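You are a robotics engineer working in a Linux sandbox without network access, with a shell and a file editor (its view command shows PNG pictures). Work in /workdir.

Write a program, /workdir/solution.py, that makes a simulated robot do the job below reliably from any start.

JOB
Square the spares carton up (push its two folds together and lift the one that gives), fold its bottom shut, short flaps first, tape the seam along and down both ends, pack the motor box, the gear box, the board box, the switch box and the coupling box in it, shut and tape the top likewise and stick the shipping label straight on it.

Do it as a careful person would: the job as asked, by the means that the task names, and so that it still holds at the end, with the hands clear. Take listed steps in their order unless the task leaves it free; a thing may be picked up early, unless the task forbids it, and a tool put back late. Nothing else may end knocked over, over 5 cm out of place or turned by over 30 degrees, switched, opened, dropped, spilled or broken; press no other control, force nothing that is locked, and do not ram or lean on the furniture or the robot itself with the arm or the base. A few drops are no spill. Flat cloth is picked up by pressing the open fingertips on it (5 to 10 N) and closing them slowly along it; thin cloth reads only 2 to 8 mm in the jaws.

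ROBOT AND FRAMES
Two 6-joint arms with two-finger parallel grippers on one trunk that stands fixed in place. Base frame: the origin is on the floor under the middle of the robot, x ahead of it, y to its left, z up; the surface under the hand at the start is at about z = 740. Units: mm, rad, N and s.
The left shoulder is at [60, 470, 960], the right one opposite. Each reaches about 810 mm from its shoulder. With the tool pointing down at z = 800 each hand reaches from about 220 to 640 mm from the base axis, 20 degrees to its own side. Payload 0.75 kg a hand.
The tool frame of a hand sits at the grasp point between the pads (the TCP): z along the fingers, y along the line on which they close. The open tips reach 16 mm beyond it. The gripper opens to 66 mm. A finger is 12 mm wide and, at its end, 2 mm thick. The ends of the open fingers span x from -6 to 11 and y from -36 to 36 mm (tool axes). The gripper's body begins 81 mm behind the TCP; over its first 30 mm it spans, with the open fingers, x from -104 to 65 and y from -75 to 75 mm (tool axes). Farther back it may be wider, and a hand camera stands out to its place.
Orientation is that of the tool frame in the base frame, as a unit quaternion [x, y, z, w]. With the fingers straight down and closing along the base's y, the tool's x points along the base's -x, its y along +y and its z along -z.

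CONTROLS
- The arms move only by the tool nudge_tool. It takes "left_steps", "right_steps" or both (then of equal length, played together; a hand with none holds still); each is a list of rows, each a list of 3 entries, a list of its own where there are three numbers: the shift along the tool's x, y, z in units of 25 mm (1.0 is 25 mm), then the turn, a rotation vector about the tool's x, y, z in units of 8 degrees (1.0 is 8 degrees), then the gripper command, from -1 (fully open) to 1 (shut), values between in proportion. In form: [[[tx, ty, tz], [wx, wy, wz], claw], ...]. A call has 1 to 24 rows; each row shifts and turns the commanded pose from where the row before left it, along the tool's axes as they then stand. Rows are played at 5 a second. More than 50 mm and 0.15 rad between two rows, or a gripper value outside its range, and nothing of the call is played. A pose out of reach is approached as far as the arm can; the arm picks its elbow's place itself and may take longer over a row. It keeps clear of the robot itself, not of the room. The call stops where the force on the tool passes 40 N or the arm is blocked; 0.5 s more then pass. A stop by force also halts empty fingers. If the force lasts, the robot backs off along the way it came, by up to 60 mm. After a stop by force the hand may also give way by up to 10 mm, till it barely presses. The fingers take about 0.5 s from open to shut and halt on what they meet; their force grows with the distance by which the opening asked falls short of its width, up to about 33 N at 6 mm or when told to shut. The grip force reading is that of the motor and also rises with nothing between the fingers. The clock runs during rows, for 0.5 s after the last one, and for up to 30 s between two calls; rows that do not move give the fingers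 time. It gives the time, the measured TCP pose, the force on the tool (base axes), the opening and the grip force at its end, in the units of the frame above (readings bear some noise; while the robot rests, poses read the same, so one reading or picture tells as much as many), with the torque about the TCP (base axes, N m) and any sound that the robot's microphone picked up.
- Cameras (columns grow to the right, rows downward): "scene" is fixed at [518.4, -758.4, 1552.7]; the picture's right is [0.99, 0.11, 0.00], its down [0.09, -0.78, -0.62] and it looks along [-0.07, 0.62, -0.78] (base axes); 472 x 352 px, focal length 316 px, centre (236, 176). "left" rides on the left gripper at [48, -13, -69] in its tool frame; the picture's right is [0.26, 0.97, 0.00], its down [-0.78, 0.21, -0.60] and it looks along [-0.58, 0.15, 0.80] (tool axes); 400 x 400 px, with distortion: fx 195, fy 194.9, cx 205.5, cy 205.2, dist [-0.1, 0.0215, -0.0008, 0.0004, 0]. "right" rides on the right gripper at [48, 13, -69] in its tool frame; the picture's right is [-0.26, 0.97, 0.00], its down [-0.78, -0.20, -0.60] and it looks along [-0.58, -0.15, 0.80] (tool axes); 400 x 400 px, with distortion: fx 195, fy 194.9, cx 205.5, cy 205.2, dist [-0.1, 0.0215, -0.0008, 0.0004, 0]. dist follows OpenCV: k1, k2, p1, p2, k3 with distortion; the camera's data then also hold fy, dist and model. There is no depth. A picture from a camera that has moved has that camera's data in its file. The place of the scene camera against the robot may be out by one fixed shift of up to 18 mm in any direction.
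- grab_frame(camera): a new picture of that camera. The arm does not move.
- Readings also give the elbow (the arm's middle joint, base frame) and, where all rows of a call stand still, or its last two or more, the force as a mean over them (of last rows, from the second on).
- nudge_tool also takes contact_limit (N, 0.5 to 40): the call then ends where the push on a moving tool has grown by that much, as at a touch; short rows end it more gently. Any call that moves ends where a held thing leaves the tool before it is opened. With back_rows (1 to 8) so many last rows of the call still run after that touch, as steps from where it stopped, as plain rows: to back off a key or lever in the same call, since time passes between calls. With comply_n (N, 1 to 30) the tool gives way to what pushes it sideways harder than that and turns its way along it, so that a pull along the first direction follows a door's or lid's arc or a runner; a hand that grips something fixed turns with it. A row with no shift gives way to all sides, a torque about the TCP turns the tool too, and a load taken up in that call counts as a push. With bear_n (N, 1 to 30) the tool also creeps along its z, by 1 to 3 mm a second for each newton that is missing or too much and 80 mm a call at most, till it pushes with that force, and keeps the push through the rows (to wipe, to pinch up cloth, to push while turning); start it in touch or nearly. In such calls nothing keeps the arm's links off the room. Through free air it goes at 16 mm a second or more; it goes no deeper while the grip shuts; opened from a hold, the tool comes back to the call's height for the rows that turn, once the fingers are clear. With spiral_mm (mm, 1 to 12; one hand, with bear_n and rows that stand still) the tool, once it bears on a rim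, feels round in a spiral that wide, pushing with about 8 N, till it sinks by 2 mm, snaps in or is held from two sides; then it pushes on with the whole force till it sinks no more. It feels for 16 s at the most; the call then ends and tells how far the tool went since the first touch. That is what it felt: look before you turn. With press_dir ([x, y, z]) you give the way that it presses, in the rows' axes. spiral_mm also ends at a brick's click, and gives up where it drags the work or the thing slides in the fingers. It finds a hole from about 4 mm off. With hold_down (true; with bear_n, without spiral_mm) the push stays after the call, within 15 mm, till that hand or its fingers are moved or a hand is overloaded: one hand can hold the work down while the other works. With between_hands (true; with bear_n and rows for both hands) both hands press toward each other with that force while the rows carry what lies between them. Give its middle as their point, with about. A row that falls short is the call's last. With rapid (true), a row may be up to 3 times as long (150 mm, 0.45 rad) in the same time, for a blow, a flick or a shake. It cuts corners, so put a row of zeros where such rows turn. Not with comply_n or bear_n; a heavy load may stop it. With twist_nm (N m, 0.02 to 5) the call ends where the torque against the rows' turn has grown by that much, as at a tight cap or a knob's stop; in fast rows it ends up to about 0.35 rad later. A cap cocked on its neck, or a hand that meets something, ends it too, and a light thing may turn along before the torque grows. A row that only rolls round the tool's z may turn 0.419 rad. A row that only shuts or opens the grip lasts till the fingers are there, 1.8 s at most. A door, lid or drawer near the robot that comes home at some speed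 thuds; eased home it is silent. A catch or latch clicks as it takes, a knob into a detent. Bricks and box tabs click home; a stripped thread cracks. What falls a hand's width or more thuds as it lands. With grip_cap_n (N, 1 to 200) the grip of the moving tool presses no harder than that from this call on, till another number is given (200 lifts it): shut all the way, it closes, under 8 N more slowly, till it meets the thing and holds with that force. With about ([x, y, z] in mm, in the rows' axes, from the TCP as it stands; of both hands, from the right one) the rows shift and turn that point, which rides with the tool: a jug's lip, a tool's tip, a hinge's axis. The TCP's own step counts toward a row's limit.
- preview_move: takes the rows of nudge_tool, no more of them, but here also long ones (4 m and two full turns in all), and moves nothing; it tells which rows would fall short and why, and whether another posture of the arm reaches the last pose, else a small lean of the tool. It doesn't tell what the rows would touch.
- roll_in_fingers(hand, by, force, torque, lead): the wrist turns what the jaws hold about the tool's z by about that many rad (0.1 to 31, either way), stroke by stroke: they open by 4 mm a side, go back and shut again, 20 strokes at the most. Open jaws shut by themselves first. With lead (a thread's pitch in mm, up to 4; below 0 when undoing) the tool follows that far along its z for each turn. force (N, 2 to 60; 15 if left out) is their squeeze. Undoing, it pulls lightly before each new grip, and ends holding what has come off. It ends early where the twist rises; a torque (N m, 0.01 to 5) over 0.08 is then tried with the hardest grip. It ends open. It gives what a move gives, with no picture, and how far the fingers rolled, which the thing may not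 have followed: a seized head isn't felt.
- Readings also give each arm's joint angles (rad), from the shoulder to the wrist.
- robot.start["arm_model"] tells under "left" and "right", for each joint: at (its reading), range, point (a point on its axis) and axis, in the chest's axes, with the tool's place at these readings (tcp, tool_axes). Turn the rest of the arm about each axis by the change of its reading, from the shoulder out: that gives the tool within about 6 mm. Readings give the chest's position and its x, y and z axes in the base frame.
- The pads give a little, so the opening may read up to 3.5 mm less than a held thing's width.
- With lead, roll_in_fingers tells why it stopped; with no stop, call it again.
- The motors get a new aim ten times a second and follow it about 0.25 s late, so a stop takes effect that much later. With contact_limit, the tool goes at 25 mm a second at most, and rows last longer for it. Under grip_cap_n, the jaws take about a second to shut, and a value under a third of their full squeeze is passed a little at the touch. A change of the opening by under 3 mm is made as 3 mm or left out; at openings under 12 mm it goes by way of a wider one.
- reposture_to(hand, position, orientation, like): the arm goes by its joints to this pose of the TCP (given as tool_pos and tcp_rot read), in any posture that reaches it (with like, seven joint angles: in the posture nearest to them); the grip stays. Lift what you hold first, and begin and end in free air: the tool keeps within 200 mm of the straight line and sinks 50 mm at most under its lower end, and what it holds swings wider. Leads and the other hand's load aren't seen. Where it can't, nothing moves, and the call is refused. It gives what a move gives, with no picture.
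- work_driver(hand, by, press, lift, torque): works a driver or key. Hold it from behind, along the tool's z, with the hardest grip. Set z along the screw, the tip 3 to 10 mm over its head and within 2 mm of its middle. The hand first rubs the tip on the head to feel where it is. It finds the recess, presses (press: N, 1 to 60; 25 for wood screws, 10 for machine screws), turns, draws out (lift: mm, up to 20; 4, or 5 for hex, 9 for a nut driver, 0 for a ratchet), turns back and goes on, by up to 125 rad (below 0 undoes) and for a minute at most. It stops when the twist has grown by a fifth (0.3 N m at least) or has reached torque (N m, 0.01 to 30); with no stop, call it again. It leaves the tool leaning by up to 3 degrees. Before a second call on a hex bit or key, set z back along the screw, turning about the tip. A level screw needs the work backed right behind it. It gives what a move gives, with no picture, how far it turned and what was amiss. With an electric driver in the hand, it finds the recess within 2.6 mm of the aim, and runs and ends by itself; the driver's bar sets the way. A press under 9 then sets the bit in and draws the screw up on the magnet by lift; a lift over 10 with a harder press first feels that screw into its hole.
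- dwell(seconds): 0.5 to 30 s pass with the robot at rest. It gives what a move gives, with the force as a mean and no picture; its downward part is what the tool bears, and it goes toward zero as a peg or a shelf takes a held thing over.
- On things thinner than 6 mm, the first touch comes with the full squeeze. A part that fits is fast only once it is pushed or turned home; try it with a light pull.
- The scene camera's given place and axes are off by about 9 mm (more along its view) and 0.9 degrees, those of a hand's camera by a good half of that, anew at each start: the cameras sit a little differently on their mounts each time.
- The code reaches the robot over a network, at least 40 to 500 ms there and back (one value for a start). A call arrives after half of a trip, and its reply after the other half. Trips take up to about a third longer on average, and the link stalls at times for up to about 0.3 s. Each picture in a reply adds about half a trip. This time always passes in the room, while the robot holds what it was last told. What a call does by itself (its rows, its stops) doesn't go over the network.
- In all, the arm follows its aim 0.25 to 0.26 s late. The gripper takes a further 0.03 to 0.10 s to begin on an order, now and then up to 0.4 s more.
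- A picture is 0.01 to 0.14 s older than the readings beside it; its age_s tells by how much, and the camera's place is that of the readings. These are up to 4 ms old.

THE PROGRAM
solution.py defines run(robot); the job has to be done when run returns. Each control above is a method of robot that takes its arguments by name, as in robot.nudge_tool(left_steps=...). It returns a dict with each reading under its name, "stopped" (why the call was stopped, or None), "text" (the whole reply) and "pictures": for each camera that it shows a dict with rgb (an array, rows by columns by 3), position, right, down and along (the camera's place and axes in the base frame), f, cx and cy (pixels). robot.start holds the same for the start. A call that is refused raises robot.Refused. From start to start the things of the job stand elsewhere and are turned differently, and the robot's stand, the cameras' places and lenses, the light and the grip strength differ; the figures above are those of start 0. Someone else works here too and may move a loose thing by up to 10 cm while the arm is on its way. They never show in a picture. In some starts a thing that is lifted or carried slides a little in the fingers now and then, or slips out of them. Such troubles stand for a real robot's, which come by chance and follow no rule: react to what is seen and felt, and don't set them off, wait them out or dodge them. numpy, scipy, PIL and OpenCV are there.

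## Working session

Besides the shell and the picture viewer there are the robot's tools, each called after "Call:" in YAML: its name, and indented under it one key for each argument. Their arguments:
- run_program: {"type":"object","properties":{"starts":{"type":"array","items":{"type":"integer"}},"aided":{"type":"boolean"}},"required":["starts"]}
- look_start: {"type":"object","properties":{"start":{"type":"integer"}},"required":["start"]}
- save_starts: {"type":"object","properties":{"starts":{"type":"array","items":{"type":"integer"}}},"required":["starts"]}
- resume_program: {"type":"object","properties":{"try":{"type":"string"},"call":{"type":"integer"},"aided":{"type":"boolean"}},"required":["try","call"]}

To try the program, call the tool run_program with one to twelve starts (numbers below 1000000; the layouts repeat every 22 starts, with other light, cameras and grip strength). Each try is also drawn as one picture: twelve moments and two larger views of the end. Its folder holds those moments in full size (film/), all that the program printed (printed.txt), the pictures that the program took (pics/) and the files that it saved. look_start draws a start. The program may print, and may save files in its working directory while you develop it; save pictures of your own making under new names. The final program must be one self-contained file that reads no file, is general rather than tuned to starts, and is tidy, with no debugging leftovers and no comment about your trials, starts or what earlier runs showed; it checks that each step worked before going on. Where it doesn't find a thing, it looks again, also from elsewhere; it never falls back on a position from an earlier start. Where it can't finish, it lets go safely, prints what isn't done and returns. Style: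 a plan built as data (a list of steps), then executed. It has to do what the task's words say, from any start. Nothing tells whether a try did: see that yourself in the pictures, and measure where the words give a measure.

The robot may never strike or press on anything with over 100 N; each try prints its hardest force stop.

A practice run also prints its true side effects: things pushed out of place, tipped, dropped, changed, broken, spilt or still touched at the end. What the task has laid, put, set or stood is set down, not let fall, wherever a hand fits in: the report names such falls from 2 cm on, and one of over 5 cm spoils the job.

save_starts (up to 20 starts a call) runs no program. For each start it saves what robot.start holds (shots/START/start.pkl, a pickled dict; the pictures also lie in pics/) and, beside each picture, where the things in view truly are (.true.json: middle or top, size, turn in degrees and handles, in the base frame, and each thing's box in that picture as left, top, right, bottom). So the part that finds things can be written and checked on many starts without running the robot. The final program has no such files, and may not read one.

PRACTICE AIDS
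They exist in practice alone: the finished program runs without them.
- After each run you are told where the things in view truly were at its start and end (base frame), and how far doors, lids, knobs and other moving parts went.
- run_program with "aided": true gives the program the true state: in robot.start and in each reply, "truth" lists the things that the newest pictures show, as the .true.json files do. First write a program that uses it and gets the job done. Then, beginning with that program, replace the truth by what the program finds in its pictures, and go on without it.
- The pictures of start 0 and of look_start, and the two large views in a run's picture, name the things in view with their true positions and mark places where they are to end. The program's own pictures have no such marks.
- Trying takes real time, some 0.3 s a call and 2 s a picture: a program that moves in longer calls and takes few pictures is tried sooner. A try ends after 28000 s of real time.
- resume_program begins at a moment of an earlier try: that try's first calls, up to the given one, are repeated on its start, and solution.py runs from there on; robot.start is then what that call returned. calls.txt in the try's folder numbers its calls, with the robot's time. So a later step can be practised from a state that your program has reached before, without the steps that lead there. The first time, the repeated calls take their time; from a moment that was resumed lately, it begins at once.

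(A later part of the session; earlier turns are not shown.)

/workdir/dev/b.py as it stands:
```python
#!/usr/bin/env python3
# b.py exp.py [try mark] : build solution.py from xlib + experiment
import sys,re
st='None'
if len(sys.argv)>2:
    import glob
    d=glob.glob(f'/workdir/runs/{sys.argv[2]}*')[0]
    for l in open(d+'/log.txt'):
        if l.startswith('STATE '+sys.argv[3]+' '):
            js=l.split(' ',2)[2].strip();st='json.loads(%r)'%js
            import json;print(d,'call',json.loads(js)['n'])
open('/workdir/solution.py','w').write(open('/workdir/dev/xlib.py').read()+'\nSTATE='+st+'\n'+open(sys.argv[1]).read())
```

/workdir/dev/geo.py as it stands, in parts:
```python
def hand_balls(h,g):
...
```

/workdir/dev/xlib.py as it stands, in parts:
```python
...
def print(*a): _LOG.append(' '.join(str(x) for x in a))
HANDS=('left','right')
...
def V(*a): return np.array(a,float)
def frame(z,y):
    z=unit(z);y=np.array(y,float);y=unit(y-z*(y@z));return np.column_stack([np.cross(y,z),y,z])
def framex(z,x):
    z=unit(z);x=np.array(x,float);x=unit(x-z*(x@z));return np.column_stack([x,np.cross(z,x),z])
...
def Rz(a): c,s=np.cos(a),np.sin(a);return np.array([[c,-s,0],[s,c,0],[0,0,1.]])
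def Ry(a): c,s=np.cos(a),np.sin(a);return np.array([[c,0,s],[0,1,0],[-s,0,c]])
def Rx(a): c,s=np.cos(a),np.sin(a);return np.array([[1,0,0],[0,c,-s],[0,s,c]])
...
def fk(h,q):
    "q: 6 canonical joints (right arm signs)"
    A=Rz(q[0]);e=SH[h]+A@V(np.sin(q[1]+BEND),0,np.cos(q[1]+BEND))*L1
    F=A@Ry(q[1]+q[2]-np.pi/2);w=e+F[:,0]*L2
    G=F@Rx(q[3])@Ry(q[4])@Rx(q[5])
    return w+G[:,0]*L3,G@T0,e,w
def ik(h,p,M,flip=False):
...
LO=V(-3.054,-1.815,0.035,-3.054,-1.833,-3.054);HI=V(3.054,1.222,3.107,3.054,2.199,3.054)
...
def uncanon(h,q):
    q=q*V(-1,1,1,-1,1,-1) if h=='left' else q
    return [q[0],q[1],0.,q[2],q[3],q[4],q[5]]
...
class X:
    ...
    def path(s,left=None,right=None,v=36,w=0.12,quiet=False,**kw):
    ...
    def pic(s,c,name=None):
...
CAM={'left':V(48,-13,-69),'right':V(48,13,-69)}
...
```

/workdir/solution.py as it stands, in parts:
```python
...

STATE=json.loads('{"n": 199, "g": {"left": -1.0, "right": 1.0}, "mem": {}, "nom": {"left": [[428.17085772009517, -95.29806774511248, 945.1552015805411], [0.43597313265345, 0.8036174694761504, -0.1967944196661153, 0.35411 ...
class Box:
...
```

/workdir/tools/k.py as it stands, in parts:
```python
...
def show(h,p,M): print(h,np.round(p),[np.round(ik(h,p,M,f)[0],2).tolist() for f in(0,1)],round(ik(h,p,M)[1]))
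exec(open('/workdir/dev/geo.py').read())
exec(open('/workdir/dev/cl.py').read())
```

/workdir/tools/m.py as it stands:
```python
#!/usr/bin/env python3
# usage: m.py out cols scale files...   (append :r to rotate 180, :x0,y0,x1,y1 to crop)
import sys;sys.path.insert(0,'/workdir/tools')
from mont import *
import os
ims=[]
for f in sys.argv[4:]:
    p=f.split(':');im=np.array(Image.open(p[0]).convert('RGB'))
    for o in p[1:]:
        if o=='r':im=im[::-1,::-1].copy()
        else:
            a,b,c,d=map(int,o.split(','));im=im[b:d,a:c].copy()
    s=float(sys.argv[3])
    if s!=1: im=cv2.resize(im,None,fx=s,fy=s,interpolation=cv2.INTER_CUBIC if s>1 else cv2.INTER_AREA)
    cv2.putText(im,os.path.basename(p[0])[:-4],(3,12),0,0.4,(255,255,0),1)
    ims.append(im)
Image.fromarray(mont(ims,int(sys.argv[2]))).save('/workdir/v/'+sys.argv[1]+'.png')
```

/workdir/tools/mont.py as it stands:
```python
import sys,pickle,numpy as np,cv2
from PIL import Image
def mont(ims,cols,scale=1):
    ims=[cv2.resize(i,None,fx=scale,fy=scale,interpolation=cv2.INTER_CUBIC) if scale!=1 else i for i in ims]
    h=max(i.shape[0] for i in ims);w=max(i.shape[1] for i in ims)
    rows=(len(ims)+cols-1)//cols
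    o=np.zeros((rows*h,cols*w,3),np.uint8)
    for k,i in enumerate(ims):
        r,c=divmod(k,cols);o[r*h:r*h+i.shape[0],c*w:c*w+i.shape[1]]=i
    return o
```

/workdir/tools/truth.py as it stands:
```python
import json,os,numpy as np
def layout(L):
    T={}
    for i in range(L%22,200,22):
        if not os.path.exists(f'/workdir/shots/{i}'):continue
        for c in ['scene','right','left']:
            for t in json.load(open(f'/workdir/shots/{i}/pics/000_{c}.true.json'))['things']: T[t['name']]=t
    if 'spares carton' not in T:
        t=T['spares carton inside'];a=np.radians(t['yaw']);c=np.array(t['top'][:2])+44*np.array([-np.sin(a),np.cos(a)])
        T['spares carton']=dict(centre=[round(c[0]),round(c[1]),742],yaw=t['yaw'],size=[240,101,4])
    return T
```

```bash
cd /workdir
python3 - <<'E'
import sys;sys.path.insert(0,'tools')
from truth import *
tab={}
for L in range(22):
    T=layout(L);tab[L]=(T['spares carton']['centre'][:2],T['spares carton']['yaw'],T['motor box']['centre'][:2],T['gear box']['centre'][:2],T['board box']['centre'][:2],T['switch box']['centre'][:2],T['coupling box']['centre'][:2])
open('dev/e40.py','w').write('TAB=%r\n'%tab+open('dev/geo.py').read()+r'''
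def clear(h,q):
    p,M,e,w=fk(h,q);B=hand_balls(h,-1);P=p+B[:,:3]@M.T;P=np.r_[P,[w]]
    return min((P[:,2]-np.where(P[:,0]<220,900,850)).min(),660-P[:,0].max(),330-(P[:,1]*(1 if h=='right' else -1)).max())
def pathok(h,a,b): return min(clear(h,a+(b-a)*t) for t in np.linspace(0,1,15))>0
def jgo(x,h,q,depth=0):
    p,M=fk(h,q)[:2];q0=x.q(h)
    try:
        x.last=x.r.reposture_to(hand=h,position=p.tolist(),orientation=Rot.from_matrix(M).as_quat().tolist(),like=list(map(float,uncanon(h,q))));x.n+=1
        print(h,'t',x.last['time'],'dq',round(np.abs(q-q0).max(),2),'err',np.round(x.q(h)-q,2).tolist(),x.last['stopped'] or '')
    except x.r.Refused as e:
        print('refused',depth,str(e)[:150])
        if depth>1: return
        m=(q0+q)/2
        if abs(m[4])<.2: m[4]=.2*np.sign(m[4])
        jgo(x,h,m,depth+1);jgo(x,h,q,depth+1)
def main(x):
    t0=time.time();print('wall',t0)
    names=['motor box','gear box','board box','switch box','coupling box']
    L=min(TAB,key=lambda L:sum(np.linalg.norm(V(*TAB[L][2+i])-x.seen[n]['centre'][:2]) for i,n in enumerate(names) if n in x.seen));print('layout',L)
    c0,yaw=TAB[L][:2];yaw=np.radians(yaw);u=V(np.cos(yaw),np.sin(yaw),0);c=V(*c0,745)+u*85
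    rng=np.random.default_rng(L)
    park={h:ik(h,V(300,s*520,1020),frame([.3,0,-1],[0,1,0]))[0] for h,s in(('left',1),('right',-1))}
    p,M=V(400,170,1010),frame([.45,-.2,-1],[0,1,0]);jgo(x,'left',ik('left',p,M)[0]);x.pic('left','s_boxes')
    jgo(x,'left',park['left'])
    p,M=V(400,c0[1]-420,980),frame([.45,0,-1],[0,1,0]);jgo(x,'right',ik('right',p,M)[0]);x.pic('right','s_gun');print(x.fresh.get('red tape gun'))
    jgo(x,'right',park['right']);x.pic('scene','s_scene')
    for h in HANDS:
        Q=[];tries=0
        while len(Q)<13 and tries<20000:
            tries+=1;eye=c+V(rng.uniform(-220,150),rng.uniform(0,420) if h=='left' else rng.uniform(-330,200),rng.uniform(170,400))
            if not 270<np.linalg.norm(eye-c)<(520 if h=='left' else 440): continue
            M=framex(c-eye,[0,0,1])@Rz(rng.uniform(-3.14,3.14))@Ry(np.radians(25))@Rx(np.radians(9 if h=='left' else -9));f=len(Q)>=8
            q,d=ik(h,eye-M@CAM[h],M,f)
            if d<590 and np.all(q>LO+.3) and np.all(q<HI-.3) and abs(q[4])>.25 and clear(h,q)>0 and all(np.abs(q-r).max()>.5 for r in Q): Q.append(q)
        cur=park[h];k=0
        while Q:
            Q.sort(key=lambda q:np.abs(q-cur).sum());q=Q.pop(0)
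            if not pathok(h,cur,q):
                up=(cur+q)/2;up[1]-=.5;up[2]+=.2
                if not(pathok(h,cur,up) and pathok(h,up,q)): print('skip');continue
                jgo(x,h,up)
            jgo(x,h,q);x.pic(h,f'c{h[0]}{k:02d}');k+=1;cur=q
        if h=='left':
            up=(cur+park[h])/2;up[1]-=.5;up[2]+=.2
            if not pathok(h,cur,park[h]): jgo(x,h,up)
            jgo(x,h,park[h])
    print('wall',time.time(),time.time()-t0,'sim',x.last['time'])
''')
E
python3 dev/b.py dev/e40.py
```

```text
(no output)
```

Call:
run_program:
  starts: [0,2,5,10,12,15,16,21]
  aided: true

```text
start 0: the program ran to its end; ended at 94 s after 62 calls; force stops 0; side effects: none; picture: runs/063_start0/film.png
truly, at the start (base frame, mm): spares carton middle [420.0, -255.0, 742.0], turned -71.0 degrees; motor box middle [376.0, -40.0, 763.0], turned -94.0 degrees; spares carton inside top [378.0, -269.0, 828.0], turned -71.0 degrees; gear box middle [441.0, 102.0, 756.0], turned 21.0 degrees; board box middle [501.0, -26.0, 751.0], turned -78.0 degrees; switch box middle [379.0, 196.0, 753.0], turned 48.0 degrees; coupling box middle [593.0, -156.0, 755.0], turned 106.0 degrees; shipping label middle [557.0, 163.0, 815.0], turned -75.0 degrees; spares carton left bottom flap middle [323.0, -251.0, 749.0], turned to 0.0 degrees (shut 90.0, open 0.0); spares carton left wall middle [408.0, -221.0, 749.0], turned to 2.0 degrees (shut 90.0, open 0.0); spares carton front bottom flap middle [331.0, -286.0, 742.0], turned to 0.0 degrees (shut 90.0, open 0.0); spares carton left top flap middle [493.0, -192.0, 749.0], turned to 0.0 degrees (shut 90.0, open 0.0); spares carton front top flap middle [508.0, -223.0, 742.0], turned to 0.0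 degrees (shut 90.0, open 0.0); spares carton back bottom flap middle [388.0, -446.0, 752.0], turned to 0.0 degrees (shut 90.0, open 0.0); spares carton back wall middle [476.0, -415.0, 752.0], turned to 178.0 degrees (shut 90.0, open 0.0); label feeder middle [582.0, 169.0, 777.0], turned -75.0 degrees
truly, at the end (base frame, mm): spares carton middle [420.0, -255.0, 742.0], turned -71.0 degrees; motor box middle [376.0, -40.0, 763.0], turned -94.0 degrees; spares carton inside top [378.0, -269.0, 828.0], turned -71.0 degrees; gear box middle [441.0, 102.0, 756.0], turned 21.0 degrees; board box middle [501.0, -26.0, 751.0], turned -78.0 degrees; switch box middle [379.0, 196.0, 753.0], turned 48.0 degrees; coupling box middle [593.0, -156.0, 755.0], turned 106.0 degrees; shipping label middle [557.0, 163.0, 815.0], turned -75.0 degrees; spares carton back bottom flap middle [388.0, -446.0, 752.0], turned to 0.0 degrees (shut 90.0, open 0.0); spares carton back wall middle [476.0, -415.0, 752.0], turned to 178.0 degrees (shut 90.0, open 0.0); spares carton front bottom flap middle [331.0, -286.0, 742.0], turned to 0.0 degrees (shut 90.0, open 0.0); spares carton left bottom flap middle [323.0, -251.0, 749.0], turned to 0.0 degrees (shut 90.0, open 0.0); spares carton back top flap middle [565.0, -384.0, 752.0], turned to 0.0 degrees (shut 90.0, open 0.0); red tape gun middle [524.0, -646.0, 769.0], turned 10.0 degrees; spares carton left wall middle [408.0, -221.0, 749.0], turned to 2.0 degrees (shut 90.0, open 0.0); spares carton front top flap middle [508.0, -223.0, 742.0], turned to 0.0 degrees (shut 90.0, open 0.0)
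truly, parts that move: spares carton left bottom flap turns from 90 (shut) to 0 (open) degrees: 0 at the start, 0 to 0 on the way, 0 at the end; spares carton left wall turns from 90 (shut) to 0 (open) degrees: 2 at the start, 2 to 2 on the way, 2 at the end; spares carton front bottom flap turns from 90 (shut) to 0 (open) degrees: 0 at the start, 0 to 0 on the way, 0 at the end; spares carton left top flap turns from 90 (shut) to 0 (open) degrees: 0 at the start, 0 to 0 on the way, 0 at the end; spares carton front top flap turns from 90 (shut) to 0 (open) degrees: 0 at the start, 0 to 0 on the way, 0 at the end; spares carton back bottom flap turns from 90 (shut) to 0 (open) degrees: 0 at the start, 0 to 0 on the way, 0 at the end; spares carton back wall turns from 90 (shut) to 0 (open) degrees: 178 at the start, 178 to 178 on the way, 178 at the end; spares carton back top flap turns from 90 (shut) to 0 (open) degrees: 0 at the start, 0 to 0 on the way, 0 at the end

start 2: the program ran to its end; ended at 75 s after 60 calls; force stops 0; side effects: none; picture: runs/063_start2/film.png
truly, at the start (base frame, mm): spares carton middle [418.0, -255.0, 742.0], turned -84.0 degrees; motor box middle [485.0, -36.0, 763.0], turned -76.0 degrees; spares carton inside top [374.0, -259.0, 828.0], turned -84.0 degrees; gear box middle [635.0, -163.0, 756.0], turned -6.0 degrees; board box middle [395.0, 72.0, 751.0], turned 154.0 degrees; switch box middle [413.0, 210.0, 753.0], turned -140.0 degrees; coupling box middle [579.0, -52.0, 755.0], turned -180.0 degrees; shipping label middle [656.0, 139.0, 815.0], turned -99.0 degrees; spares carton back wall middle [435.0, -424.0, 752.0], turned to 178.0 degrees (shut 90.0, open 0.0); spares carton back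 bottom flap middle [342.0, -433.0, 752.0], turned to 0.0 degrees (shut 90.0, open 0.0); spares carton right wall middle [438.0, -459.0, 745.0], turned to 2.0 degrees (shut 90.0, open 0.0); spares carton back top flap middle [528.0, -415.0, 752.0], turned to 0.0 degrees (shut 90.0, open 0.0); spares carton right bottom flap middle [349.0, -468.0, 745.0], turned to -0.0 degrees (shut 90.0, open 0.0); spares carton right top flap middle [528.0, -450.0, 745.0], turned to -0.0 degrees (shut 90.0, open 0.0); spares carton front bottom flap middle [325.0, -264.0, 742.0], turned to 0.0 degrees (shut 90.0, open 0.0); spares carton left wall middle [415.0, -220.0, 749.0], turned to 2.0 degrees (shut 90.0, open 0.0)
truly, at the end (base frame, mm): spares carton middle [418.0, -255.0, 742.0], turned -84.0 degrees; motor box middle [485.0, -36.0, 763.0], turned -76.0 degrees; spares carton inside top [374.0, -259.0, 828.0], turned -84.0 degrees; gear box middle [635.0, -163.0, 756.0], turned -6.0 degrees; board box middle [395.0, 72.0, 751.0], turned 154.0 degrees; switch box middle [413.0, 210.0, 753.0], turned -140.0 degrees; coupling box middle [579.0, -52.0, 755.0], turned -180.0 degrees; shipping label middle [656.0, 139.0, 815.0], turned -99.0 degrees; spares carton back bottom flap middle [342.0, -433.0, 752.0], turned to 0.0 degrees (shut 90.0, open 0.0); spares carton right bottom flap middle [349.0, -468.0, 745.0], turned to -0.0 degrees (shut 90.0, open 0.0); spares carton back wall middle [435.0, -424.0, 752.0], turned to 178.0 degrees (shut 90.0, open 0.0); spares carton right wall middle [438.0, -459.0, 745.0], turned to 2.0 degrees (shut 90.0, open 0.0); spares carton back top flap middle [528.0, -415.0, 752.0], turned to 0.0 degrees (shut 90.0, open 0.0); spares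 carton right top flap middle [528.0, -450.0, 745.0], turned to -0.0 degrees (shut 90.0, open 0.0); spares carton front bottom flap middle [325.0, -264.0, 742.0], turned to 0.0 degrees (shut 90.0, open 0.0); red tape gun middle [524.0, -646.0, 769.0], turned 10.0 degrees
truly, parts that move: spares carton back wall turns from 90 (shut) to 0 (open) degrees: 178 at the start, 178 to 178 on the way, 178 at the end; spares carton back bottom flap turns from 90 (shut) to 0 (open) degrees: 0 at the start, 0 to 0 on the way, 0 at the end; spares carton right wall turns from 90 (shut) to 0 (open) degrees: 2 at the start, 2 to 2 on the way, 2 at the end; spares carton back top flap turns from 90 (shut) to 0 (open) degrees: 0 at the start, 0 to 0 on the way, 0 at the end; spares carton right bottom flap turns from 90 (shut) to 0 (open) degrees: -0 at the start, -0 to -0 on the way, -0 at the end; spares carton right top flap turns from 90 (shut) to 0 (open) degrees: -0 at the start, -0 to -0 on the way, -0 at the end; spares carton front bottom flap turns from 90 (shut) to 0 (open) degrees: 0 at the start, 0 to 0 on the way, 0 at the end; spares carton left wall turns from 90 (shut) to 0 (open) degrees: 2 at the start, 2 to 2 on the way, 2 at the end

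start 5: the program ran to its end; ended at 74 s after 61 calls; force stops 0; side effects: none; picture: runs/063_start5/film.png
truly, at the start (base frame, mm): spares carton middle [447.0, -242.0, 742.0], turned -106.0 degrees; motor box middle [378.0, 45.0, 763.0], turned 163.0 degrees; spares carton inside top [404.0, -229.0, 828.0], turned -106.0 degrees; gear box middle [393.0, 169.0, 756.0], turned 165.0 degrees; board box middle [503.0, 129.0, 751.0], turned -76.0 degrees; switch box middle [461.0, -63.0, 753.0], turned 88.0 degrees; coupling box middle [549.0, -55.0, 755.0], turned -88.0 degrees; shipping label middle [633.0, 84.0, 815.0], turned -108.0 degrees; spares carton back bottom flap middle [310.0, -379.0, 752.0], turned to 0.0 degrees (shut 90.0, open 0.0); spares carton front bottom flap middle [357.0, -216.0, 742.0], turned to 0.0 degrees (shut 90.0, open 0.0); spares carton back wall middle [400.0, -405.0, 752.0], turned to 178.0 degrees (shut 90.0, open 0.0); spares carton left bottom flap middle [370.0, -183.0, 749.0], turned to 0.0 degrees (shut 90.0, open 0.0); spares carton left wall middle [457.0, -208.0, 749.0], turned to 2.0 degrees (shut 90.0, open 0.0); spares carton back top flap middle [490.0, -431.0, 752.0], turned to 0.0 degrees (shut 90.0, open 0.0); spares carton front top flap middle [537.0, -268.0, 742.0], turned to 0.0 degrees (shut 90.0, open 0.0); spares carton left top flap middle [543.0, -233.0, 749.0], turned to 0.0 degrees (shut 90.0, open 0.0)
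truly, at the end (base frame, mm): spares carton middle [447.0, -242.0, 742.0], turned -106.0 degrees; motor box middle [378.0, 45.0, 763.0], turned 163.0 degrees; spares carton inside top [404.0, -229.0, 828.0], turned -106.0 degrees; gear box middle [393.0, 169.0, 756.0], turned 165.0 degrees; board box middle [503.0, 129.0, 751.0], turned -76.0 degrees; switch box middle [461.0, -63.0, 753.0], turned 88.0 degrees; coupling box middle [549.0, -55.0, 755.0], turned -88.0 degrees; shipping label middle [633.0, 84.0, 815.0], turned -108.0 degrees; spares carton front bottom flap middle [357.0, -216.0, 742.0], turned to 0.0 degrees (shut 90.0, open 0.0); spares carton left bottom flap middle [370.0, -183.0, 749.0], turned to 0.0 degrees (shut 90.0, open 0.0); spares carton back bottom flap middle [310.0, -379.0, 752.0], turned to 0.0 degrees (shut 90.0, open 0.0); spares carton left wall middle [457.0, -208.0, 749.0], turned to 2.0 degrees (shut 90.0, open 0.0); spares carton back wall middle [400.0, -405.0, 752.0], turned to 178.0 degrees (shut 90.0, open 0.0); spares carton front top flap middle [537.0, -268.0, 742.0], turned to 0.0 degrees (shut 90.0, open 0.0); spares carton left top flap middle [543.0, -233.0, 749.0], turned to 0.0 degrees (shut 90.0, open 0.0); spares carton back top flap middle [490.0, -431.0, 752.0], turned to 0.0 degrees (shut 90.0, open 0.0)
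truly, parts that move: spares carton back bottom flap turns from 90 (shut) to 0 (open) degrees: 0 at the start, 0 to 0 on the way, 0 at the end; spares carton front bottom flap turns from 90 (shut) to 0 (open) degrees: 0 at the start, 0 to 0 on the way, 0 at the end; spares carton back wall turns from 90 (shut) to 0 (open) degrees: 178 at the start, 178 to 178 on the way, 178 at the end; spares carton left bottom flap turns from 90 (shut) to 0 (open) degrees: 0 at the start, 0 to 0 on the way, 0 at the end; spares carton left wall turns from 90 (shut) to 0 (open) degrees: 2 at the start, 2 to 2 on the way, 2 at the end; spares carton back top flap turns from 90 (shut) to 0 (open) degrees: 0 at the start, 0 to 0 on the way, 0 at the end; spares carton front top flap turns from 90 (shut) to 0 (open) degrees: 0 at the start, 0 to 0 on the way, 0 at the end; spares carton left top flap turns from 90 (shut) to 0 (open) degrees: 0 at the start, 0 to 0 on the way, 0 at the end

start 10: the program ran to its end; ended at 92 s after 58 calls; force stops 0; side effects: none; picture: runs/063_start10/film.png
truly, at the start (base frame, mm): motor box middle [339.0, -98.0, 763.0], turned -179.0 degrees; spares carton inside top [396.0, -348.0, 828.0], turned -88.0 degrees; gear box middle [313.0, 3.0, 756.0], turned -173.0 degrees; board box middle [432.0, 84.0, 751.0], turned -177.0 degrees; switch box middle [493.0, -148.0, 753.0], turned 160.0 degrees; coupling box middle [488.0, -22.0, 755.0], turned 150.0 degrees; shipping label middle [652.0, -105.0, 815.0], turned -96.0 degrees; spares carton back wall middle [447.0, -516.0, 752.0], turned to 178.0 degrees (shut 90.0, open 0.0); spares carton back bottom flap middle [353.0, -519.0, 752.0], turned to 0.0 degrees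 (shut 90.0, open 0.0); spares carton left wall middle [439.0, -311.0, 749.0], turned to 2.0 degrees (shut 90.0, open 0.0); spares carton front bottom flap middle [347.0, -350.0, 742.0], turned to 0.0 degrees (shut 90.0, open 0.0); spares carton left bottom flap middle [350.0, -314.0, 749.0], turned to 0.0 degrees (shut 90.0, open 0.0); spares carton back top flap middle [541.0, -513.0, 752.0], turned to 0.0 degrees (shut 90.0, open 0.0); spares carton front top flap middle [535.0, -343.0, 742.0], turned to 0.0 degrees (shut 90.0, open 0.0); spares carton left top flap middle [529.0, -308.0, 749.0], turned to 0.0 degrees (shut 90.0, open 0.0); leaflet middle [767.0, -541.0, 873.0], turned -91.0 degrees
truly, at the end (base frame, mm): spares carton middle [441.0, -346.0, 742.0], turned -88.0 degrees; motor box middle [339.0, -98.0, 763.0], turned -179.0 degrees; spares carton inside top [396.0, -348.0, 828.0], turned -88.0 degrees; gear box middle [313.0, 3.0, 756.0], turned -173.0 degrees; board box middle [432.0, 84.0, 751.0], turned -177.0 degrees; switch box middle [493.0, -148.0, 753.0], turned 160.0 degrees; coupling box middle [488.0, -22.0, 755.0], turned 150.0 degrees; shipping label middle [652.0, -105.0, 815.0], turned -96.0 degrees; spares carton back bottom flap middle [353.0, -519.0, 752.0], turned to 0.0 degrees (shut 90.0, open 0.0); spares carton back wall middle [447.0, -516.0, 752.0], turned to 178.0 degrees (shut 90.0, open 0.0); spares carton front bottom flap middle [347.0, -350.0, 742.0], turned to 0.0 degrees (shut 90.0, open 0.0); spares carton left bottom flap middle [350.0, -314.0, 749.0], turned to 0.0 degrees (shut 90.0, open 0.0); spares carton left wall middle [439.0, -311.0, 749.0], turned to 2.0 degrees (shut 90.0, open 0.0); spares carton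 back top flap middle [541.0, -513.0, 752.0], turned to 0.0 degrees (shut 90.0, open 0.0); spares carton front top flap middle [535.0, -343.0, 742.0], turned to 0.0 degrees (shut 90.0, open 0.0); spares carton left top flap middle [529.0, -308.0, 749.0], turned to 0.0 degrees (shut 90.0, open 0.0)
truly, parts that move: spares carton back wall turns from 90 (shut) to 0 (open) degrees: 178 at the start, 178 to 178 on the way, 178 at the end; spares carton back bottom flap turns from 90 (shut) to 0 (open) degrees: 0 at the start, 0 to 0 on the way, 0 at the end; spares carton left wall turns from 90 (shut) to 0 (open) degrees: 2 at the start, 2 to 2 on the way, 2 at the end; spares carton front bottom flap turns from 90 (shut) to 0 (open) degrees: 0 at the start, 0 to 0 on the way, 0 at the end; spares carton left bottom flap turns from 90 (shut) to 0 (open) degrees: 0 at the start, 0 to 0 on the way, 0 at the end; spares carton back top flap turns from 90 (shut) to 0 (open) degrees: 0 at the start, 0 to 0 on the way, 0 at the end; spares carton front top flap turns from 90 (shut) to 0 (open) degrees: 0 at the start, 0 to 0 on the way, 0 at the end; spares carton left top flap turns from 90 (shut) to 0 (open) degrees: 0 at the start, 0 to 0 on the way, 0 at the end

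start 12: the program ran to its end; ended at 82 s after 61 calls; force stops 0; side effects: none; picture: runs/063_start12/film.png
truly, at the start (base frame, mm): spares carton middle [479.0, -377.0, 742.0], turned -70.0 degrees; motor box middle [422.0, 10.0, 763.0], turned 102.0 degrees; spares carton inside top [437.0, -392.0, 828.0], turned -70.0 degrees; gear box middle [318.0, -182.0, 756.0], turned 165.0 degrees; board box middle [559.0, -172.0, 751.0], turned -40.0 degrees; switch box middle [353.0, 148.0, 753.0], turned -114.0 degrees; coupling box middle [430.0, -146.0, 755.0], turned -5.0 degrees; shipping label middle [542.0, -45.0, 815.0], turned -78.0 degrees; label feeder middle [567.0, -40.0, 777.0], turned -78.0 degrees; spares carton left bottom flap middle [382.0, -375.0, 749.0], turned to 0.0 degrees (shut 90.0, open 0.0); spares carton front bottom flap middle [391.0, -409.0, 742.0], turned to 0.0 degrees (shut 90.0, open 0.0); spares carton left wall middle [467.0, -344.0, 749.0], turned to 2.0 degrees (shut 90.0, open 0.0); spares carton back bottom flap middle [450.0, -568.0, 752.0], turned to 0.0 degrees (shut 90.0, open 0.0); spares carton left top flap middle [551.0, -312.0, 749.0], turned to 0.0 degrees (shut 90.0, open 0.0); spares carton back wall middle [538.0, -536.0, 752.0], turned to 178.0 degrees (shut 90.0, open 0.0); spares carton front top flap middle [567.0, -344.0, 742.0], turned to 0.0 degrees (shut 90.0, open 0.0)
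truly, at the end (base frame, mm): spares carton middle [479.0, -377.0, 742.0], turned -70.0 degrees; motor box middle [422.0, 10.0, 763.0], turned 102.0 degrees; spares carton inside top [437.0, -392.0, 828.0], turned -70.0 degrees; gear box middle [318.0, -182.0, 756.0], turned 165.0 degrees; board box middle [559.0, -172.0, 751.0], turned -40.0 degrees; coupling box middle [430.0, -146.0, 755.0], turned -5.0 degrees; shipping label middle [542.0, -45.0, 815.0], turned -78.0 degrees; spares carton front bottom flap middle [391.0, -409.0, 742.0], turned to 0.0 degrees (shut 90.0, open 0.0); spares carton left bottom flap middle [382.0, -375.0, 749.0], turned to 0.0 degrees (shut 90.0, open 0.0); spares carton back bottom flap middle [450.0, -568.0, 752.0], turned to 0.0 degrees (shut 90.0, open 0.0); spares carton left wall middle [467.0, -344.0, 749.0], turned to 2.0 degrees (shut 90.0, open 0.0); spares carton back wall middle [538.0, -536.0, 752.0], turned to 178.0 degrees (shut 90.0, open 0.0); spares carton front top flap middle [567.0, -344.0, 742.0], turned to 0.0 degrees (shut 90.0, open 0.0); spares carton left top flap middle [551.0, -312.0, 749.0], turned to 0.0 degrees (shut 90.0, open 0.0); spares carton back top flap middle [626.0, -503.0, 752.0], turned to 0.0 degrees (shut 90.0, open 0.0); red tape gun middle [474.0, -746.0, 769.0], turned 10.0 degrees
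truly, parts that move: spares carton left bottom flap turns from 90 (shut) to 0 (open) degrees: 0 at the start, 0 to 0 on the way, 0 at the end; spares carton front bottom flap turns from 90 (shut) to 0 (open) degrees: 0 at the start, 0 to 0 on the way, 0 at the end; spares carton left wall turns from 90 (shut) to 0 (open) degrees: 2 at the start, 2 to 2 on the way, 2 at the end; spares carton back bottom flap turns from 90 (shut) to 0 (open) degrees: 0 at the start, 0 to 0 on the way, 0 at the end; spares carton left top flap turns from 90 (shut) to 0 (open) degrees: 0 at the start, 0 to 0 on the way, 0 at the end; spares carton back wall turns from 90 (shut) to 0 (open) degrees: 178 at the start, 178 to 178 on the way, 178 at the end; spares carton front top flap turns from 90 (shut) to 0 (open) degrees: 0 at the start, 0 to 0 on the way, 0 at the end; spares carton back top flap turns from 90 (shut) to 0 (open) degrees: 0 at the start, 0 to 0 on the way, 0 at the end

start 15: the program ran to its end; ended at 87 s after 60 calls; force stops 0; side effects: none; picture: runs/063_start15/film.png
truly, at the start (base frame, mm): spares carton middle [361.0, -123.0, 742.0], turned -69.0 degrees; motor box middle [486.0, 218.0, 763.0], turned -83.0 degrees; spares carton inside top [320.0, -139.0, 828.0], turned -69.0 degrees; gear box middle [387.0, 188.0, 756.0], turned -2.0 degrees; board box middle [570.0, -48.0, 751.0], turned -55.0 degrees; switch box middle [480.0, 101.0, 753.0], turned 37.0 degrees; coupling box middle [348.0, 74.0, 755.0], turned -76.0 degrees; shipping label middle [608.0, 135.0, 815.0], turned -68.0 degrees; spares carton left bottom flap middle [265.0, -122.0, 749.0], turned to 0.0 degrees (shut 90.0, open 0.0); spares carton left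 wall middle [349.0, -90.0, 749.0], turned to 2.0 degrees (shut 90.0, open 0.0); spares carton front bottom flap middle [274.0, -157.0, 742.0], turned to 0.0 degrees (shut 90.0, open 0.0); spares carton left top flap middle [433.0, -58.0, 749.0], turned to 0.0 degrees (shut 90.0, open 0.0); spares carton front top flap middle [449.0, -90.0, 742.0], turned to 0.0 degrees (shut 90.0, open 0.0); spares carton back wall middle [422.0, -282.0, 752.0], turned to 178.0 degrees (shut 90.0, open 0.0); spares carton back bottom flap middle [334.0, -315.0, 752.0], turned to 0.0 degrees (shut 90.0, open 0.0); spares carton back top flap middle [510.0, -248.0, 752.0], turned to 0.0 degrees (shut 90.0, open 0.0)
truly, at the end (base frame, mm): spares carton middle [361.0, -123.0, 742.0], turned -69.0 degrees; motor box middle [486.0, 218.0, 763.0], turned -83.0 degrees; spares carton inside top [320.0, -139.0, 828.0], turned -69.0 degrees; gear box middle [387.0, 188.0, 756.0], turned -2.0 degrees; board box middle [570.0, -48.0, 751.0], turned -55.0 degrees; switch box middle [480.0, 101.0, 753.0], turned 37.0 degrees; coupling box middle [348.0, 74.0, 755.0], turned -76.0 degrees; shipping label middle [608.0, 135.0, 815.0], turned -68.0 degrees; spares carton back wall middle [422.0, -282.0, 752.0], turned to 178.0 degrees (shut 90.0, open 0.0); spares carton back top flap middle [510.0, -248.0, 752.0], turned to 0.0 degrees (shut 90.0, open 0.0); spares carton back bottom flap middle [334.0, -315.0, 752.0], turned to 0.0 degrees (shut 90.0, open 0.0); spares carton front top flap middle [449.0, -90.0, 742.0], turned to 0.0 degrees (shut 90.0, open 0.0); spares carton left wall middle [349.0, -90.0, 749.0], turned to 2.0 degrees (shut 90.0, open 0.0); spares carton left top flap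 middle [433.0, -58.0, 749.0], turned to 0.0 degrees (shut 90.0, open 0.0); spares carton front bottom flap middle [274.0, -157.0, 742.0], turned to 0.0 degrees (shut 90.0, open 0.0); spares carton left bottom flap middle [265.0, -122.0, 749.0], turned to 0.0 degrees (shut 90.0, open 0.0)
truly, parts that move: spares carton left bottom flap turns from 90 (shut) to 0 (open) degrees: 0 at the start, 0 to 0 on the way, 0 at the end; spares carton left wall turns from 90 (shut) to 0 (open) degrees: 2 at the start, 2 to 2 on the way, 2 at the end; spares carton front bottom flap turns from 90 (shut) to 0 (open) degrees: 0 at the start, 0 to 0 on the way, 0 at the end; spares carton left top flap turns from 90 (shut) to 0 (open) degrees: 0 at the start, 0 to 0 on the way, 0 at the end; spares carton front top flap turns from 90 (shut) to 0 (open) degrees: 0 at the start, 0 to 0 on the way, 0 at the end; spares carton back wall turns from 90 (shut) to 0 (open) degrees: 178 at the start, 178 to 178 on the way, 178 at the end; spares carton back bottom flap turns from 90 (shut) to 0 (open) degrees: 0 at the start, 0 to 0 on the way, 0 at the end; spares carton back top flap turns from 90 (shut) to 0 (open) degrees: 0 at the start, 0 to 0 on the way, 0 at the end

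start 16: the program ran to its end; ended at 81 s after 62 calls; force stops 0; side effects: none; picture: runs/063_start16/film.png
truly, at the start (base frame, mm): motor box middle [425.0, 81.0, 763.0], turned 68.0 degrees; spares carton inside top [458.0, -168.0, 828.0], turned -89.0 degrees; gear box middle [441.0, 279.0, 756.0], turned -73.0 degrees; board box middle [565.0, 140.0, 751.0], turned -166.0 degrees; switch box middle [673.0, -172.0, 753.0], turned 74.0 degrees; coupling box middle [540.0, 42.0, 755.0], turned -25.0 degrees; shipping label middle [696.0, 148.0, 815.0], turned -91.0 degrees; spares carton front bottom flap middle [409.0, -169.0, 742.0], turned to 0.0 degrees (shut 90.0, open 0.0); spares carton left bottom flap middle [413.0, -134.0, 749.0], turned to 0.0 degrees (shut 90.0, open 0.0); spares carton back bottom flap middle [412.0, -339.0, 752.0], turned to 0.0 degrees (shut 90.0, open 0.0); spares carton left wall middle [502.0, -133.0, 749.0], turned to 2.0 degrees (shut 90.0, open 0.0); spares carton back wall middle [506.0, -338.0, 752.0], turned to 178.0 degrees (shut 90.0, open 0.0); spares carton left top flap middle [592.0, -131.0, 749.0], turned to 0.0 degrees (shut 90.0, open 0.0); spares carton front top flap middle [597.0, -166.0, 742.0], turned to 0.0 degrees (shut 90.0, open 0.0); spares carton back top flap middle [599.0, -336.0, 752.0], turned to 0.0 degrees (shut 90.0, open 0.0)
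truly, at the end (base frame, mm): spares carton middle [503.0, -168.0, 742.0], turned -89.0 degrees; motor box middle [425.0, 81.0, 763.0], turned 68.0 degrees; spares carton inside top [458.0, -168.0, 828.0], turned -89.0 degrees; gear box middle [441.0, 279.0, 756.0], turned -73.0 degrees; switch box middle [673.0, -172.0, 753.0], turned 74.0 degrees; coupling box middle [540.0, 42.0, 755.0], turned -25.0 degrees; shipping label middle [696.0, 148.0, 815.0], turned -91.0 degrees; spares carton left wall middle [502.0, -133.0, 749.0], turned to 2.0 degrees (shut 90.0, open 0.0); spares carton left top flap middle [592.0, -131.0, 749.0], turned to 0.0 degrees (shut 90.0, open 0.0); spares carton front top flap middle [597.0, -166.0, 742.0], turned to 0.0 degrees (shut 90.0, open 0.0); spares carton back wall middle [506.0, -338.0, 752.0], turned to 178.0 degrees (shut 90.0, open 0.0); spares carton left bottom flap middle [413.0, -134.0, 749.0], turned to 0.0 degrees (shut 90.0, open 0.0); spares carton back top flap middle [599.0, -336.0, 752.0], turned to 0.0 degrees (shut 90.0, open 0.0); spares carton front bottom flap middle [409.0, -169.0, 742.0], turned to 0.0 degrees (shut 90.0, open 0.0); spares carton back bottom flap middle [412.0, -339.0, 752.0], turned to 0.0 degrees (shut 90.0, open 0.0); red tape gun middle [574.0, -546.0, 769.0], turned 10.0 degrees
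truly, parts that move: spares carton front bottom flap turns from 90 (shut) to 0 (open) degrees: 0 at the start, 0 to 0 on the way, 0 at the end; spares carton left bottom flap turns from 90 (shut) to 0 (open) degrees: 0 at the start, 0 to 0 on the way, 0 at the end; spares carton back bottom flap turns from 90 (shut) to 0 (open) degrees: 0 at the start, 0 to 0 on the way, 0 at the end; spares carton left wall turns from 90 (shut) to 0 (open) degrees: 2 at the start, 2 to 2 on the way, 2 at the end; spares carton back wall turns from 90 (shut) to 0 (open) degrees: 178 at the start, 178 to 178 on the way, 178 at the end; spares carton left top flap turns from 90 (shut) to 0 (open) degrees: 0 at the start, 0 to 0 on the way, 0 at the end; spares carton front top flap turns from 90 (shut) to 0 (open) degrees: 0 at the start, 0 to 0 on the way, 0 at the end; spares carton back top flap turns from 90 (shut) to 0 (open) degrees: 0 at the start, 0 to 0 on the way, 0 at the end

start 21: the program ran to its end; ended at 67 s after 56 calls; force stops 0; side effects: none; picture: runs/063_start21/film.png
truly, at the start (base frame, mm): spares carton middle [520.0, -334.0, 742.0], turned -109.0 degrees; motor box middle [305.0, -135.0, 763.0], turned -134.0 degrees; spares carton inside top [478.0, -319.0, 828.0], turned -109.0 degrees; gear box middle [332.0, 9.0, 756.0], turned -134.0 degrees; board box middle [401.0, -93.0, 751.0], turned -84.0 degrees; switch box middle [521.0, -59.0, 753.0], turned 125.0 degrees; coupling box middle [456.0, 71.0, 755.0], turned -150.0 degrees; shipping label middle [637.0, -69.0, 815.0], turned -73.0 degrees; spares carton back bottom flap middle [376.0, -464.0, 752.0], turned to 0.0 degrees (shut 90.0, open 0.0); spares carton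 front bottom flap middle [431.0, -303.0, 742.0], turned to 0.0 degrees (shut 90.0, open 0.0); spares carton left bottom flap middle [446.0, -272.0, 749.0], turned to 0.0 degrees (shut 90.0, open 0.0); spares carton back wall middle [465.0, -495.0, 752.0], turned to 178.0 degrees (shut 90.0, open 0.0); spares carton left wall middle [531.0, -301.0, 749.0], turned to 2.0 degrees (shut 90.0, open 0.0); spares carton right wall middle [454.0, -528.0, 745.0], turned to 2.0 degrees (shut 90.0, open 0.0); label feeder middle [661.0, -61.0, 777.0], turned -73.0 degrees; spares carton back top flap middle [554.0, -525.0, 752.0], turned to 0.0 degrees (shut 90.0, open 0.0)
truly, at the end (base frame, mm): spares carton middle [520.0, -334.0, 742.0], turned -109.0 degrees; motor box middle [305.0, -135.0, 763.0], turned -134.0 degrees; spares carton inside top [478.0, -319.0, 828.0], turned -109.0 degrees; gear box middle [332.0, 9.0, 756.0], turned -134.0 degrees; board box middle [401.0, -93.0, 751.0], turned -84.0 degrees; switch box middle [521.0, -59.0, 753.0], turned 125.0 degrees; coupling box middle [456.0, 71.0, 755.0], turned -150.0 degrees; shipping label middle [637.0, -69.0, 815.0], turned -73.0 degrees; spares carton front bottom flap middle [431.0, -303.0, 742.0], turned to 0.0 degrees (shut 90.0, open 0.0); spares carton back bottom flap middle [376.0, -464.0, 752.0], turned to 0.0 degrees (shut 90.0, open 0.0); spares carton left bottom flap middle [446.0, -272.0, 749.0], turned to 0.0 degrees (shut 90.0, open 0.0); spares carton back wall middle [465.0, -495.0, 752.0], turned to 178.0 degrees (shut 90.0, open 0.0); spares carton left wall middle [531.0, -301.0, 749.0], turned to 2.0 degrees (shut 90.0, open 0.0); spares carton right wall middle [454.0, -528.0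, 745.0], turned to 2.0 degrees (shut 90.0, open 0.0); spares carton front top flap middle [609.0, -364.0, 742.0], turned to 0.0 degrees (shut 90.0, open 0.0); spares carton back top flap middle [554.0, -525.0, 752.0], turned to 0.0 degrees (shut 90.0, open 0.0)
truly, parts that move: spares carton back bottom flap turns from 90 (shut) to 0 (open) degrees: 0 at the start, 0 to 0 on the way, 0 at the end; spares carton front bottom flap turns from 90 (shut) to 0 (open) degrees: 0 at the start, 0 to 0 on the way, 0 at the end; spares carton left bottom flap turns from 90 (shut) to 0 (open) degrees: 0 at the start, 0 to 0 on the way, 0 at the end; spares carton back wall turns from 90 (shut) to 0 (open) degrees: 178 at the start, 178 to 178 on the way, 178 at the end; spares carton left wall turns from 90 (shut) to 0 (open) degrees: 2 at the start, 2 to 2 on the way, 2 at the end; spares carton right wall turns from 90 (shut) to 0 (open) degrees: 2 at the start, 2 to 2 on the way, 2 at the end; spares carton back top flap turns from 90 (shut) to 0 (open) degrees: 0 at the start, 0 to 0 on the way, 0 at the end; spares carton front top flap turns from 90 (shut) to 0 (open) degrees: 0 at the start, 0 to 0 on the way, 0 at the end
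```

```bash
cd /workdir; grep -H wall runs/063*/log.txt | cut -c1-120; cut -c1-170 runs/063_start0/log.txt | head -50; grep -c refused runs/063*/log.txt; grep -h "tape gun" runs/063*/log.txt | grep -v STATE | cut -c1-100
```

```text
runs/063_start0/log.txt:wall 1798229796.9845383
runs/063_start0/log.txt:wall 1798229989.6359982 192.65146017074585 sim 93.4
runs/063_start0/log.txt:STATE end {"n": 62, "g": {"left": -1.0, "right": -1.0}, "mem": {}, "nom": {"left": [[351.4, 24.1
runs/063_start10/log.txt:wall 1798229869.0867925
runs/063_start10/log.txt:wall 1798230035.7279224 166.64113020896912 sim 91.1
runs/063_start10/log.txt:STATE end {"n": 58, "g": {"left": -1.0, "right": -1.0}, "mem": {}, "nom": {"left": [[405.2, 574
runs/063_start12/log.txt:wall 1798229796.8914905
runs/063_start12/log.txt:wall 1798229975.6443875 178.75289702415466 sim 81.6
runs/063_start12/log.txt:STATE end {"n": 61, "g": {"left": -1.0, "right": -1.0}, "mem": {}, "nom": {"left": [[285.9, -28
runs/063_start15/log.txt:wall 1798229795.7837732
runs/063_start15/log.txt:wall 1798229980.6427293 184.85895609855652 sim 86.7
runs/063_start15/log.txt:STATE end {"n": 60, "g": {"left": -1.0, "right": -1.0}, "mem": {}, "nom": {"left": [[336.0, 107
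runs/063_start16/log.txt:wall 1798229864.3811696
runs/063_start16/log.txt:wall 1798230022.4688704 158.08770108222961 sim 80.5
runs/063_start16/log.txt:STATE end {"n": 62, "g": {"left": -1.0, "right": -1.0}, "mem": {}, "nom": {"left": [[332.4, 120
runs/063_start2/log.txt:wall 1798229858.4168944
runs/063_start2/log.txt:wall 1798230011.1257064 152.7088122367859 sim 74.4
runs/063_start2/log.txt:STATE end {"n": 60, "g": {"left": -1.0, "right": -1.0}, "mem": {}, "nom": {"left": [[348.9, 54.1
runs/063_start21/log.txt:wall 1798229789.9668818
runs/063_start21/log.txt:wall 1798229946.1114876 156.14460635185242 sim 66.3
runs/063_start21/log.txt:STATE end {"n": 56, "g": {"left": -1.0, "right": -1.0}, "mem": {}, "nom": {"left": [[350.8, 34.
runs/063_start5/log.txt:wall 1798229867.637252
runs/063_start5/log.txt:wall 1798230013.5948305 145.95757865905762 sim 73.5
runs/063_start5/log.txt:STATE end {"n": 61, "g": {"left": -1.0, "right": -1.0}, "mem": {}, "nom": {"left": [[284.1, 54.7
wall 1798229796.9845383
layout 0
left t 2.0 dq 0.99 err [-0.0, 0.03, -0.0, -0.01, 0.0, -0.0] 
left t 4.7 dq 1.14 err [-0.0, 0.01, 0.0, 0.0, -0.0, -0.01] 
right t 7.2 dq 1.51 err [0.0, 0.02, -0.0, -0.0, 0.01, 0.0] 
{'name': 'red tape gun', 'centre': [524.0, -646.0, 769.0], 'size': [307.0, 125.0, 58.0], 'yaw': 10.0, 'tilt': 0, 'foot_top_z': [740.0, 798.0], 'handles': [[435.0, -679.0,
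right t 9.3 dq 0.54 err [-0.0, 0.01, -0.0, 0.0, 0.0, -0.01] 
left t 12.2 dq 1.23 err [-0.0, 0.01, 0.02, 0.01, 0.0, -0.0] 
left t 14.3 dq 0.86 err [0.0, 0.01, 0.02, -0.01, -0.0, -0.0] 
left t 17.3 dq 1.29 err [0.0, 0.04, -0.0, 0.01, 0.01, 0.0] 
left t 19.4 dq 0.58 err [0.01, 0.04, -0.0, -0.1, -0.0, 0.1] 
left t 20.9 dq 0.43 err [0.0, 0.01, 0.02, -0.01, -0.01, 0.01] 
left t 23.3 dq 0.82 err [-0.0, 0.04, 0.0, -0.02, 0.0, 0.03] 
left t 26.2 dq 1.95 err [-0.0, 0.01, 0.02, 0.01, 0.0, 0.0] 
left t 33.4 dq 5.09 err [0.0, 0.04, 0.01, 0.0, 0.0, 0.0] 
left t 35.8 dq 1.27 err [0.0, 0.01, 0.0, -0.01, -0.0, 0.01] 
left t 38.8 dq 1.31 err [-0.0, 0.01, 0.0, -0.01, -0.01, 0.01] 
left t 40.8 dq 0.75 err [0.0, 0.04, -0.0, 0.0, -0.01, -0.0] 
left t 42.9 dq 0.54 err [-0.0, 0.01, 0.02, 0.0, -0.01, -0.0] 
left t 45.2 dq 0.71 err [0.0, 0.04, 0.02, 0.01, 0.01, -0.02] 
left t 48.1 dq 1.32 err [0.01, 0.04, -0.0, 0.01, -0.0, -0.01] 
left t 52.5 dq 2.51 err [-0.01, 0.01, 0.0, -0.0, -0.0, 0.0] 
right t 54.7 dq 1.1 err [-0.0, 0.0, 0.02, 0.01, -0.0, 0.01] 
right t 57.2 dq 1.41 err [0.0, 0.0, 0.0, -0.0, 0.0, 0.01] 
right t 59.9 dq 1.47 err [0.0, 0.01, 0.01, -0.01, -0.0, -0.0] 
right t 62.6 dq 1.59 err [-0.0, 0.01, 0.02, 0.0, -0.0, -0.01] 
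right t 65.4 dq 1.77 err [-0.01, 0.03, 0.02, 0.0, -0.0, -0.01] 
right t 67.9 dq 1.44 err [-0.0, 0.03, -0.0, 0.0, 0.0, 0.01] 
right t 70.2 dq 1.04 err [-0.0, 0.03, -0.0, 0.01, 0.0, -0.01] 
right t 72.8 dq 0.93 err [0.0, 0.01, -0.0, -0.01, 0.01, -0.0] 
right t 74.8 dq 0.95 err [0.01, 0.0, 0.0, -0.01, -0.0, -0.0] 
right t 78.6 dq 1.98 err [-0.0, 0.02, 0.01, 0.0, 0.0, 0.0] 
right t 85.3 dq 4.68 err [0.0, 0.01, 0.02, 0.0, 0.0, -0.01] 
right t 89.1 dq 3.23 err [0.0, 0.02, 0.0, -0.0, 0.0, 0.01] 
right t 91.2 dq 0.82 err [0.01, 0.0, 0.02, -0.01, 0.01, 0.01] 
right t 93.4 dq 0.62 err [0.0, 0.01, -0.01, -0.01, 0.01, 0.01] 
wall 1798229989.6359982 192.65146017074585 sim 93.4
STATE end {"n": 62, "g": {"left": -1.0, "right": -1.0}, "mem": {}, "nom": {"left": [[351.4, 24.1, 992.8], [0.0, 1.0, 0.0, 0.0]], "right": [[342.1, -238.9, 983.3], [0.0, 1
runs/063_start0/log.txt:0
runs/063_start10/log.txt:0
runs/063_start12/log.txt:0
runs/063_start15/log.txt:0
runs/063_start16/log.txt:0
runs/063_start2/log.txt:0
runs/063_start21/log.txt:0
runs/063_start5/log.txt:0
{'name': 'red tape gun', 'centre': [524.0, -646.0, 769.0], 'size': [307.0, 125.0, 58.0], 'yaw': 10.0
{'name': 'red tape gun', 'centre': [474.0, -746.0, 769.0], 'size': [307.0, 125.0, 58.0], 'yaw': 10.0
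{'name': 'red tape gun', 'centre': [474.0, -746.0, 769.0], 'size': [307.0, 125.0, 58.0], 'yaw': 10.0
{'name': 'red tape gun', 'centre': [474.0, -596.0, 769.0], 'size': [307.0, 125.0, 58.0], 'yaw': 10.0
{'name': 'red tape gun', 'centre': [574.0, -546.0, 769.0], 'size': [307.0, 125.0, 58.0], 'yaw': 10.0
{'name': 'red tape gun', 'centre': [524.0, -646.0, 769.0], 'size': [307.0, 125.0, 58.0], 'yaw': 10.0
{'name': 'red tape gun', 'centre': [474.0, -746.0, 769.0], 'size': [307.0, 125.0, 58.0], 'yaw': 10.0
{'name': 'red tape gun', 'centre': [474.0, -646.0, 769.0], 'size': [307.0, 125.0, 58.0], 'yaw': 10.0
```

```bash
cd /workdir; python3 tools/m.py out 7 0.65 runs/063_start0/c[lr]*.png runs/063_start0/s_*r.png runs/063_start0/s_gun.png runs/063_start0/s_boxes.png 2>&1 | tail -1;  python3 tools/m.py out 7 0.65 runs/063_start0/c[lr]*.png runs/063_start0/s_gun.png runs/063_start0/s_boxes.png; cat runs/063_start0/cl00.json | cut -c1-700
```

```text
FileNotFoundError: [Errno 2] No such file or directory: 'runs/063_start0/s_*r.png'
{"position": [405.9, 81.9, 946.9], "right": [0.8275, 0.2928, -0.4791], "down": [0.542, -0.194, 0.8176], "along": [0.1464, -0.9363, -0.3192], "f": 195.0, "cx": 205.5, "cy": 205.2, "fy": 194.9, "dist": [-0.1, 0.0215, -0.0008, 0.0004, 0.0], "model": "radial", "age_s": 0.031, "est": {"left": [[417.38188762409584, 9.075035120743948, 912.651358939534], [[-0.28380594361985634, 0.9286555141510563, -0.2388579544475754], [0.7801911802778061, 0.07882183555348621, -0.620555267850256], [-0.557454848918517, -0.36247214275971096, -0.7468989470741119]]], "right": [[293.3553759838251, -519.336599211141, 1016.3872037815196], [[-0.9687404913757961, 0.0011718311355156925, 0.24807355195741967], [0.00769473344899
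```

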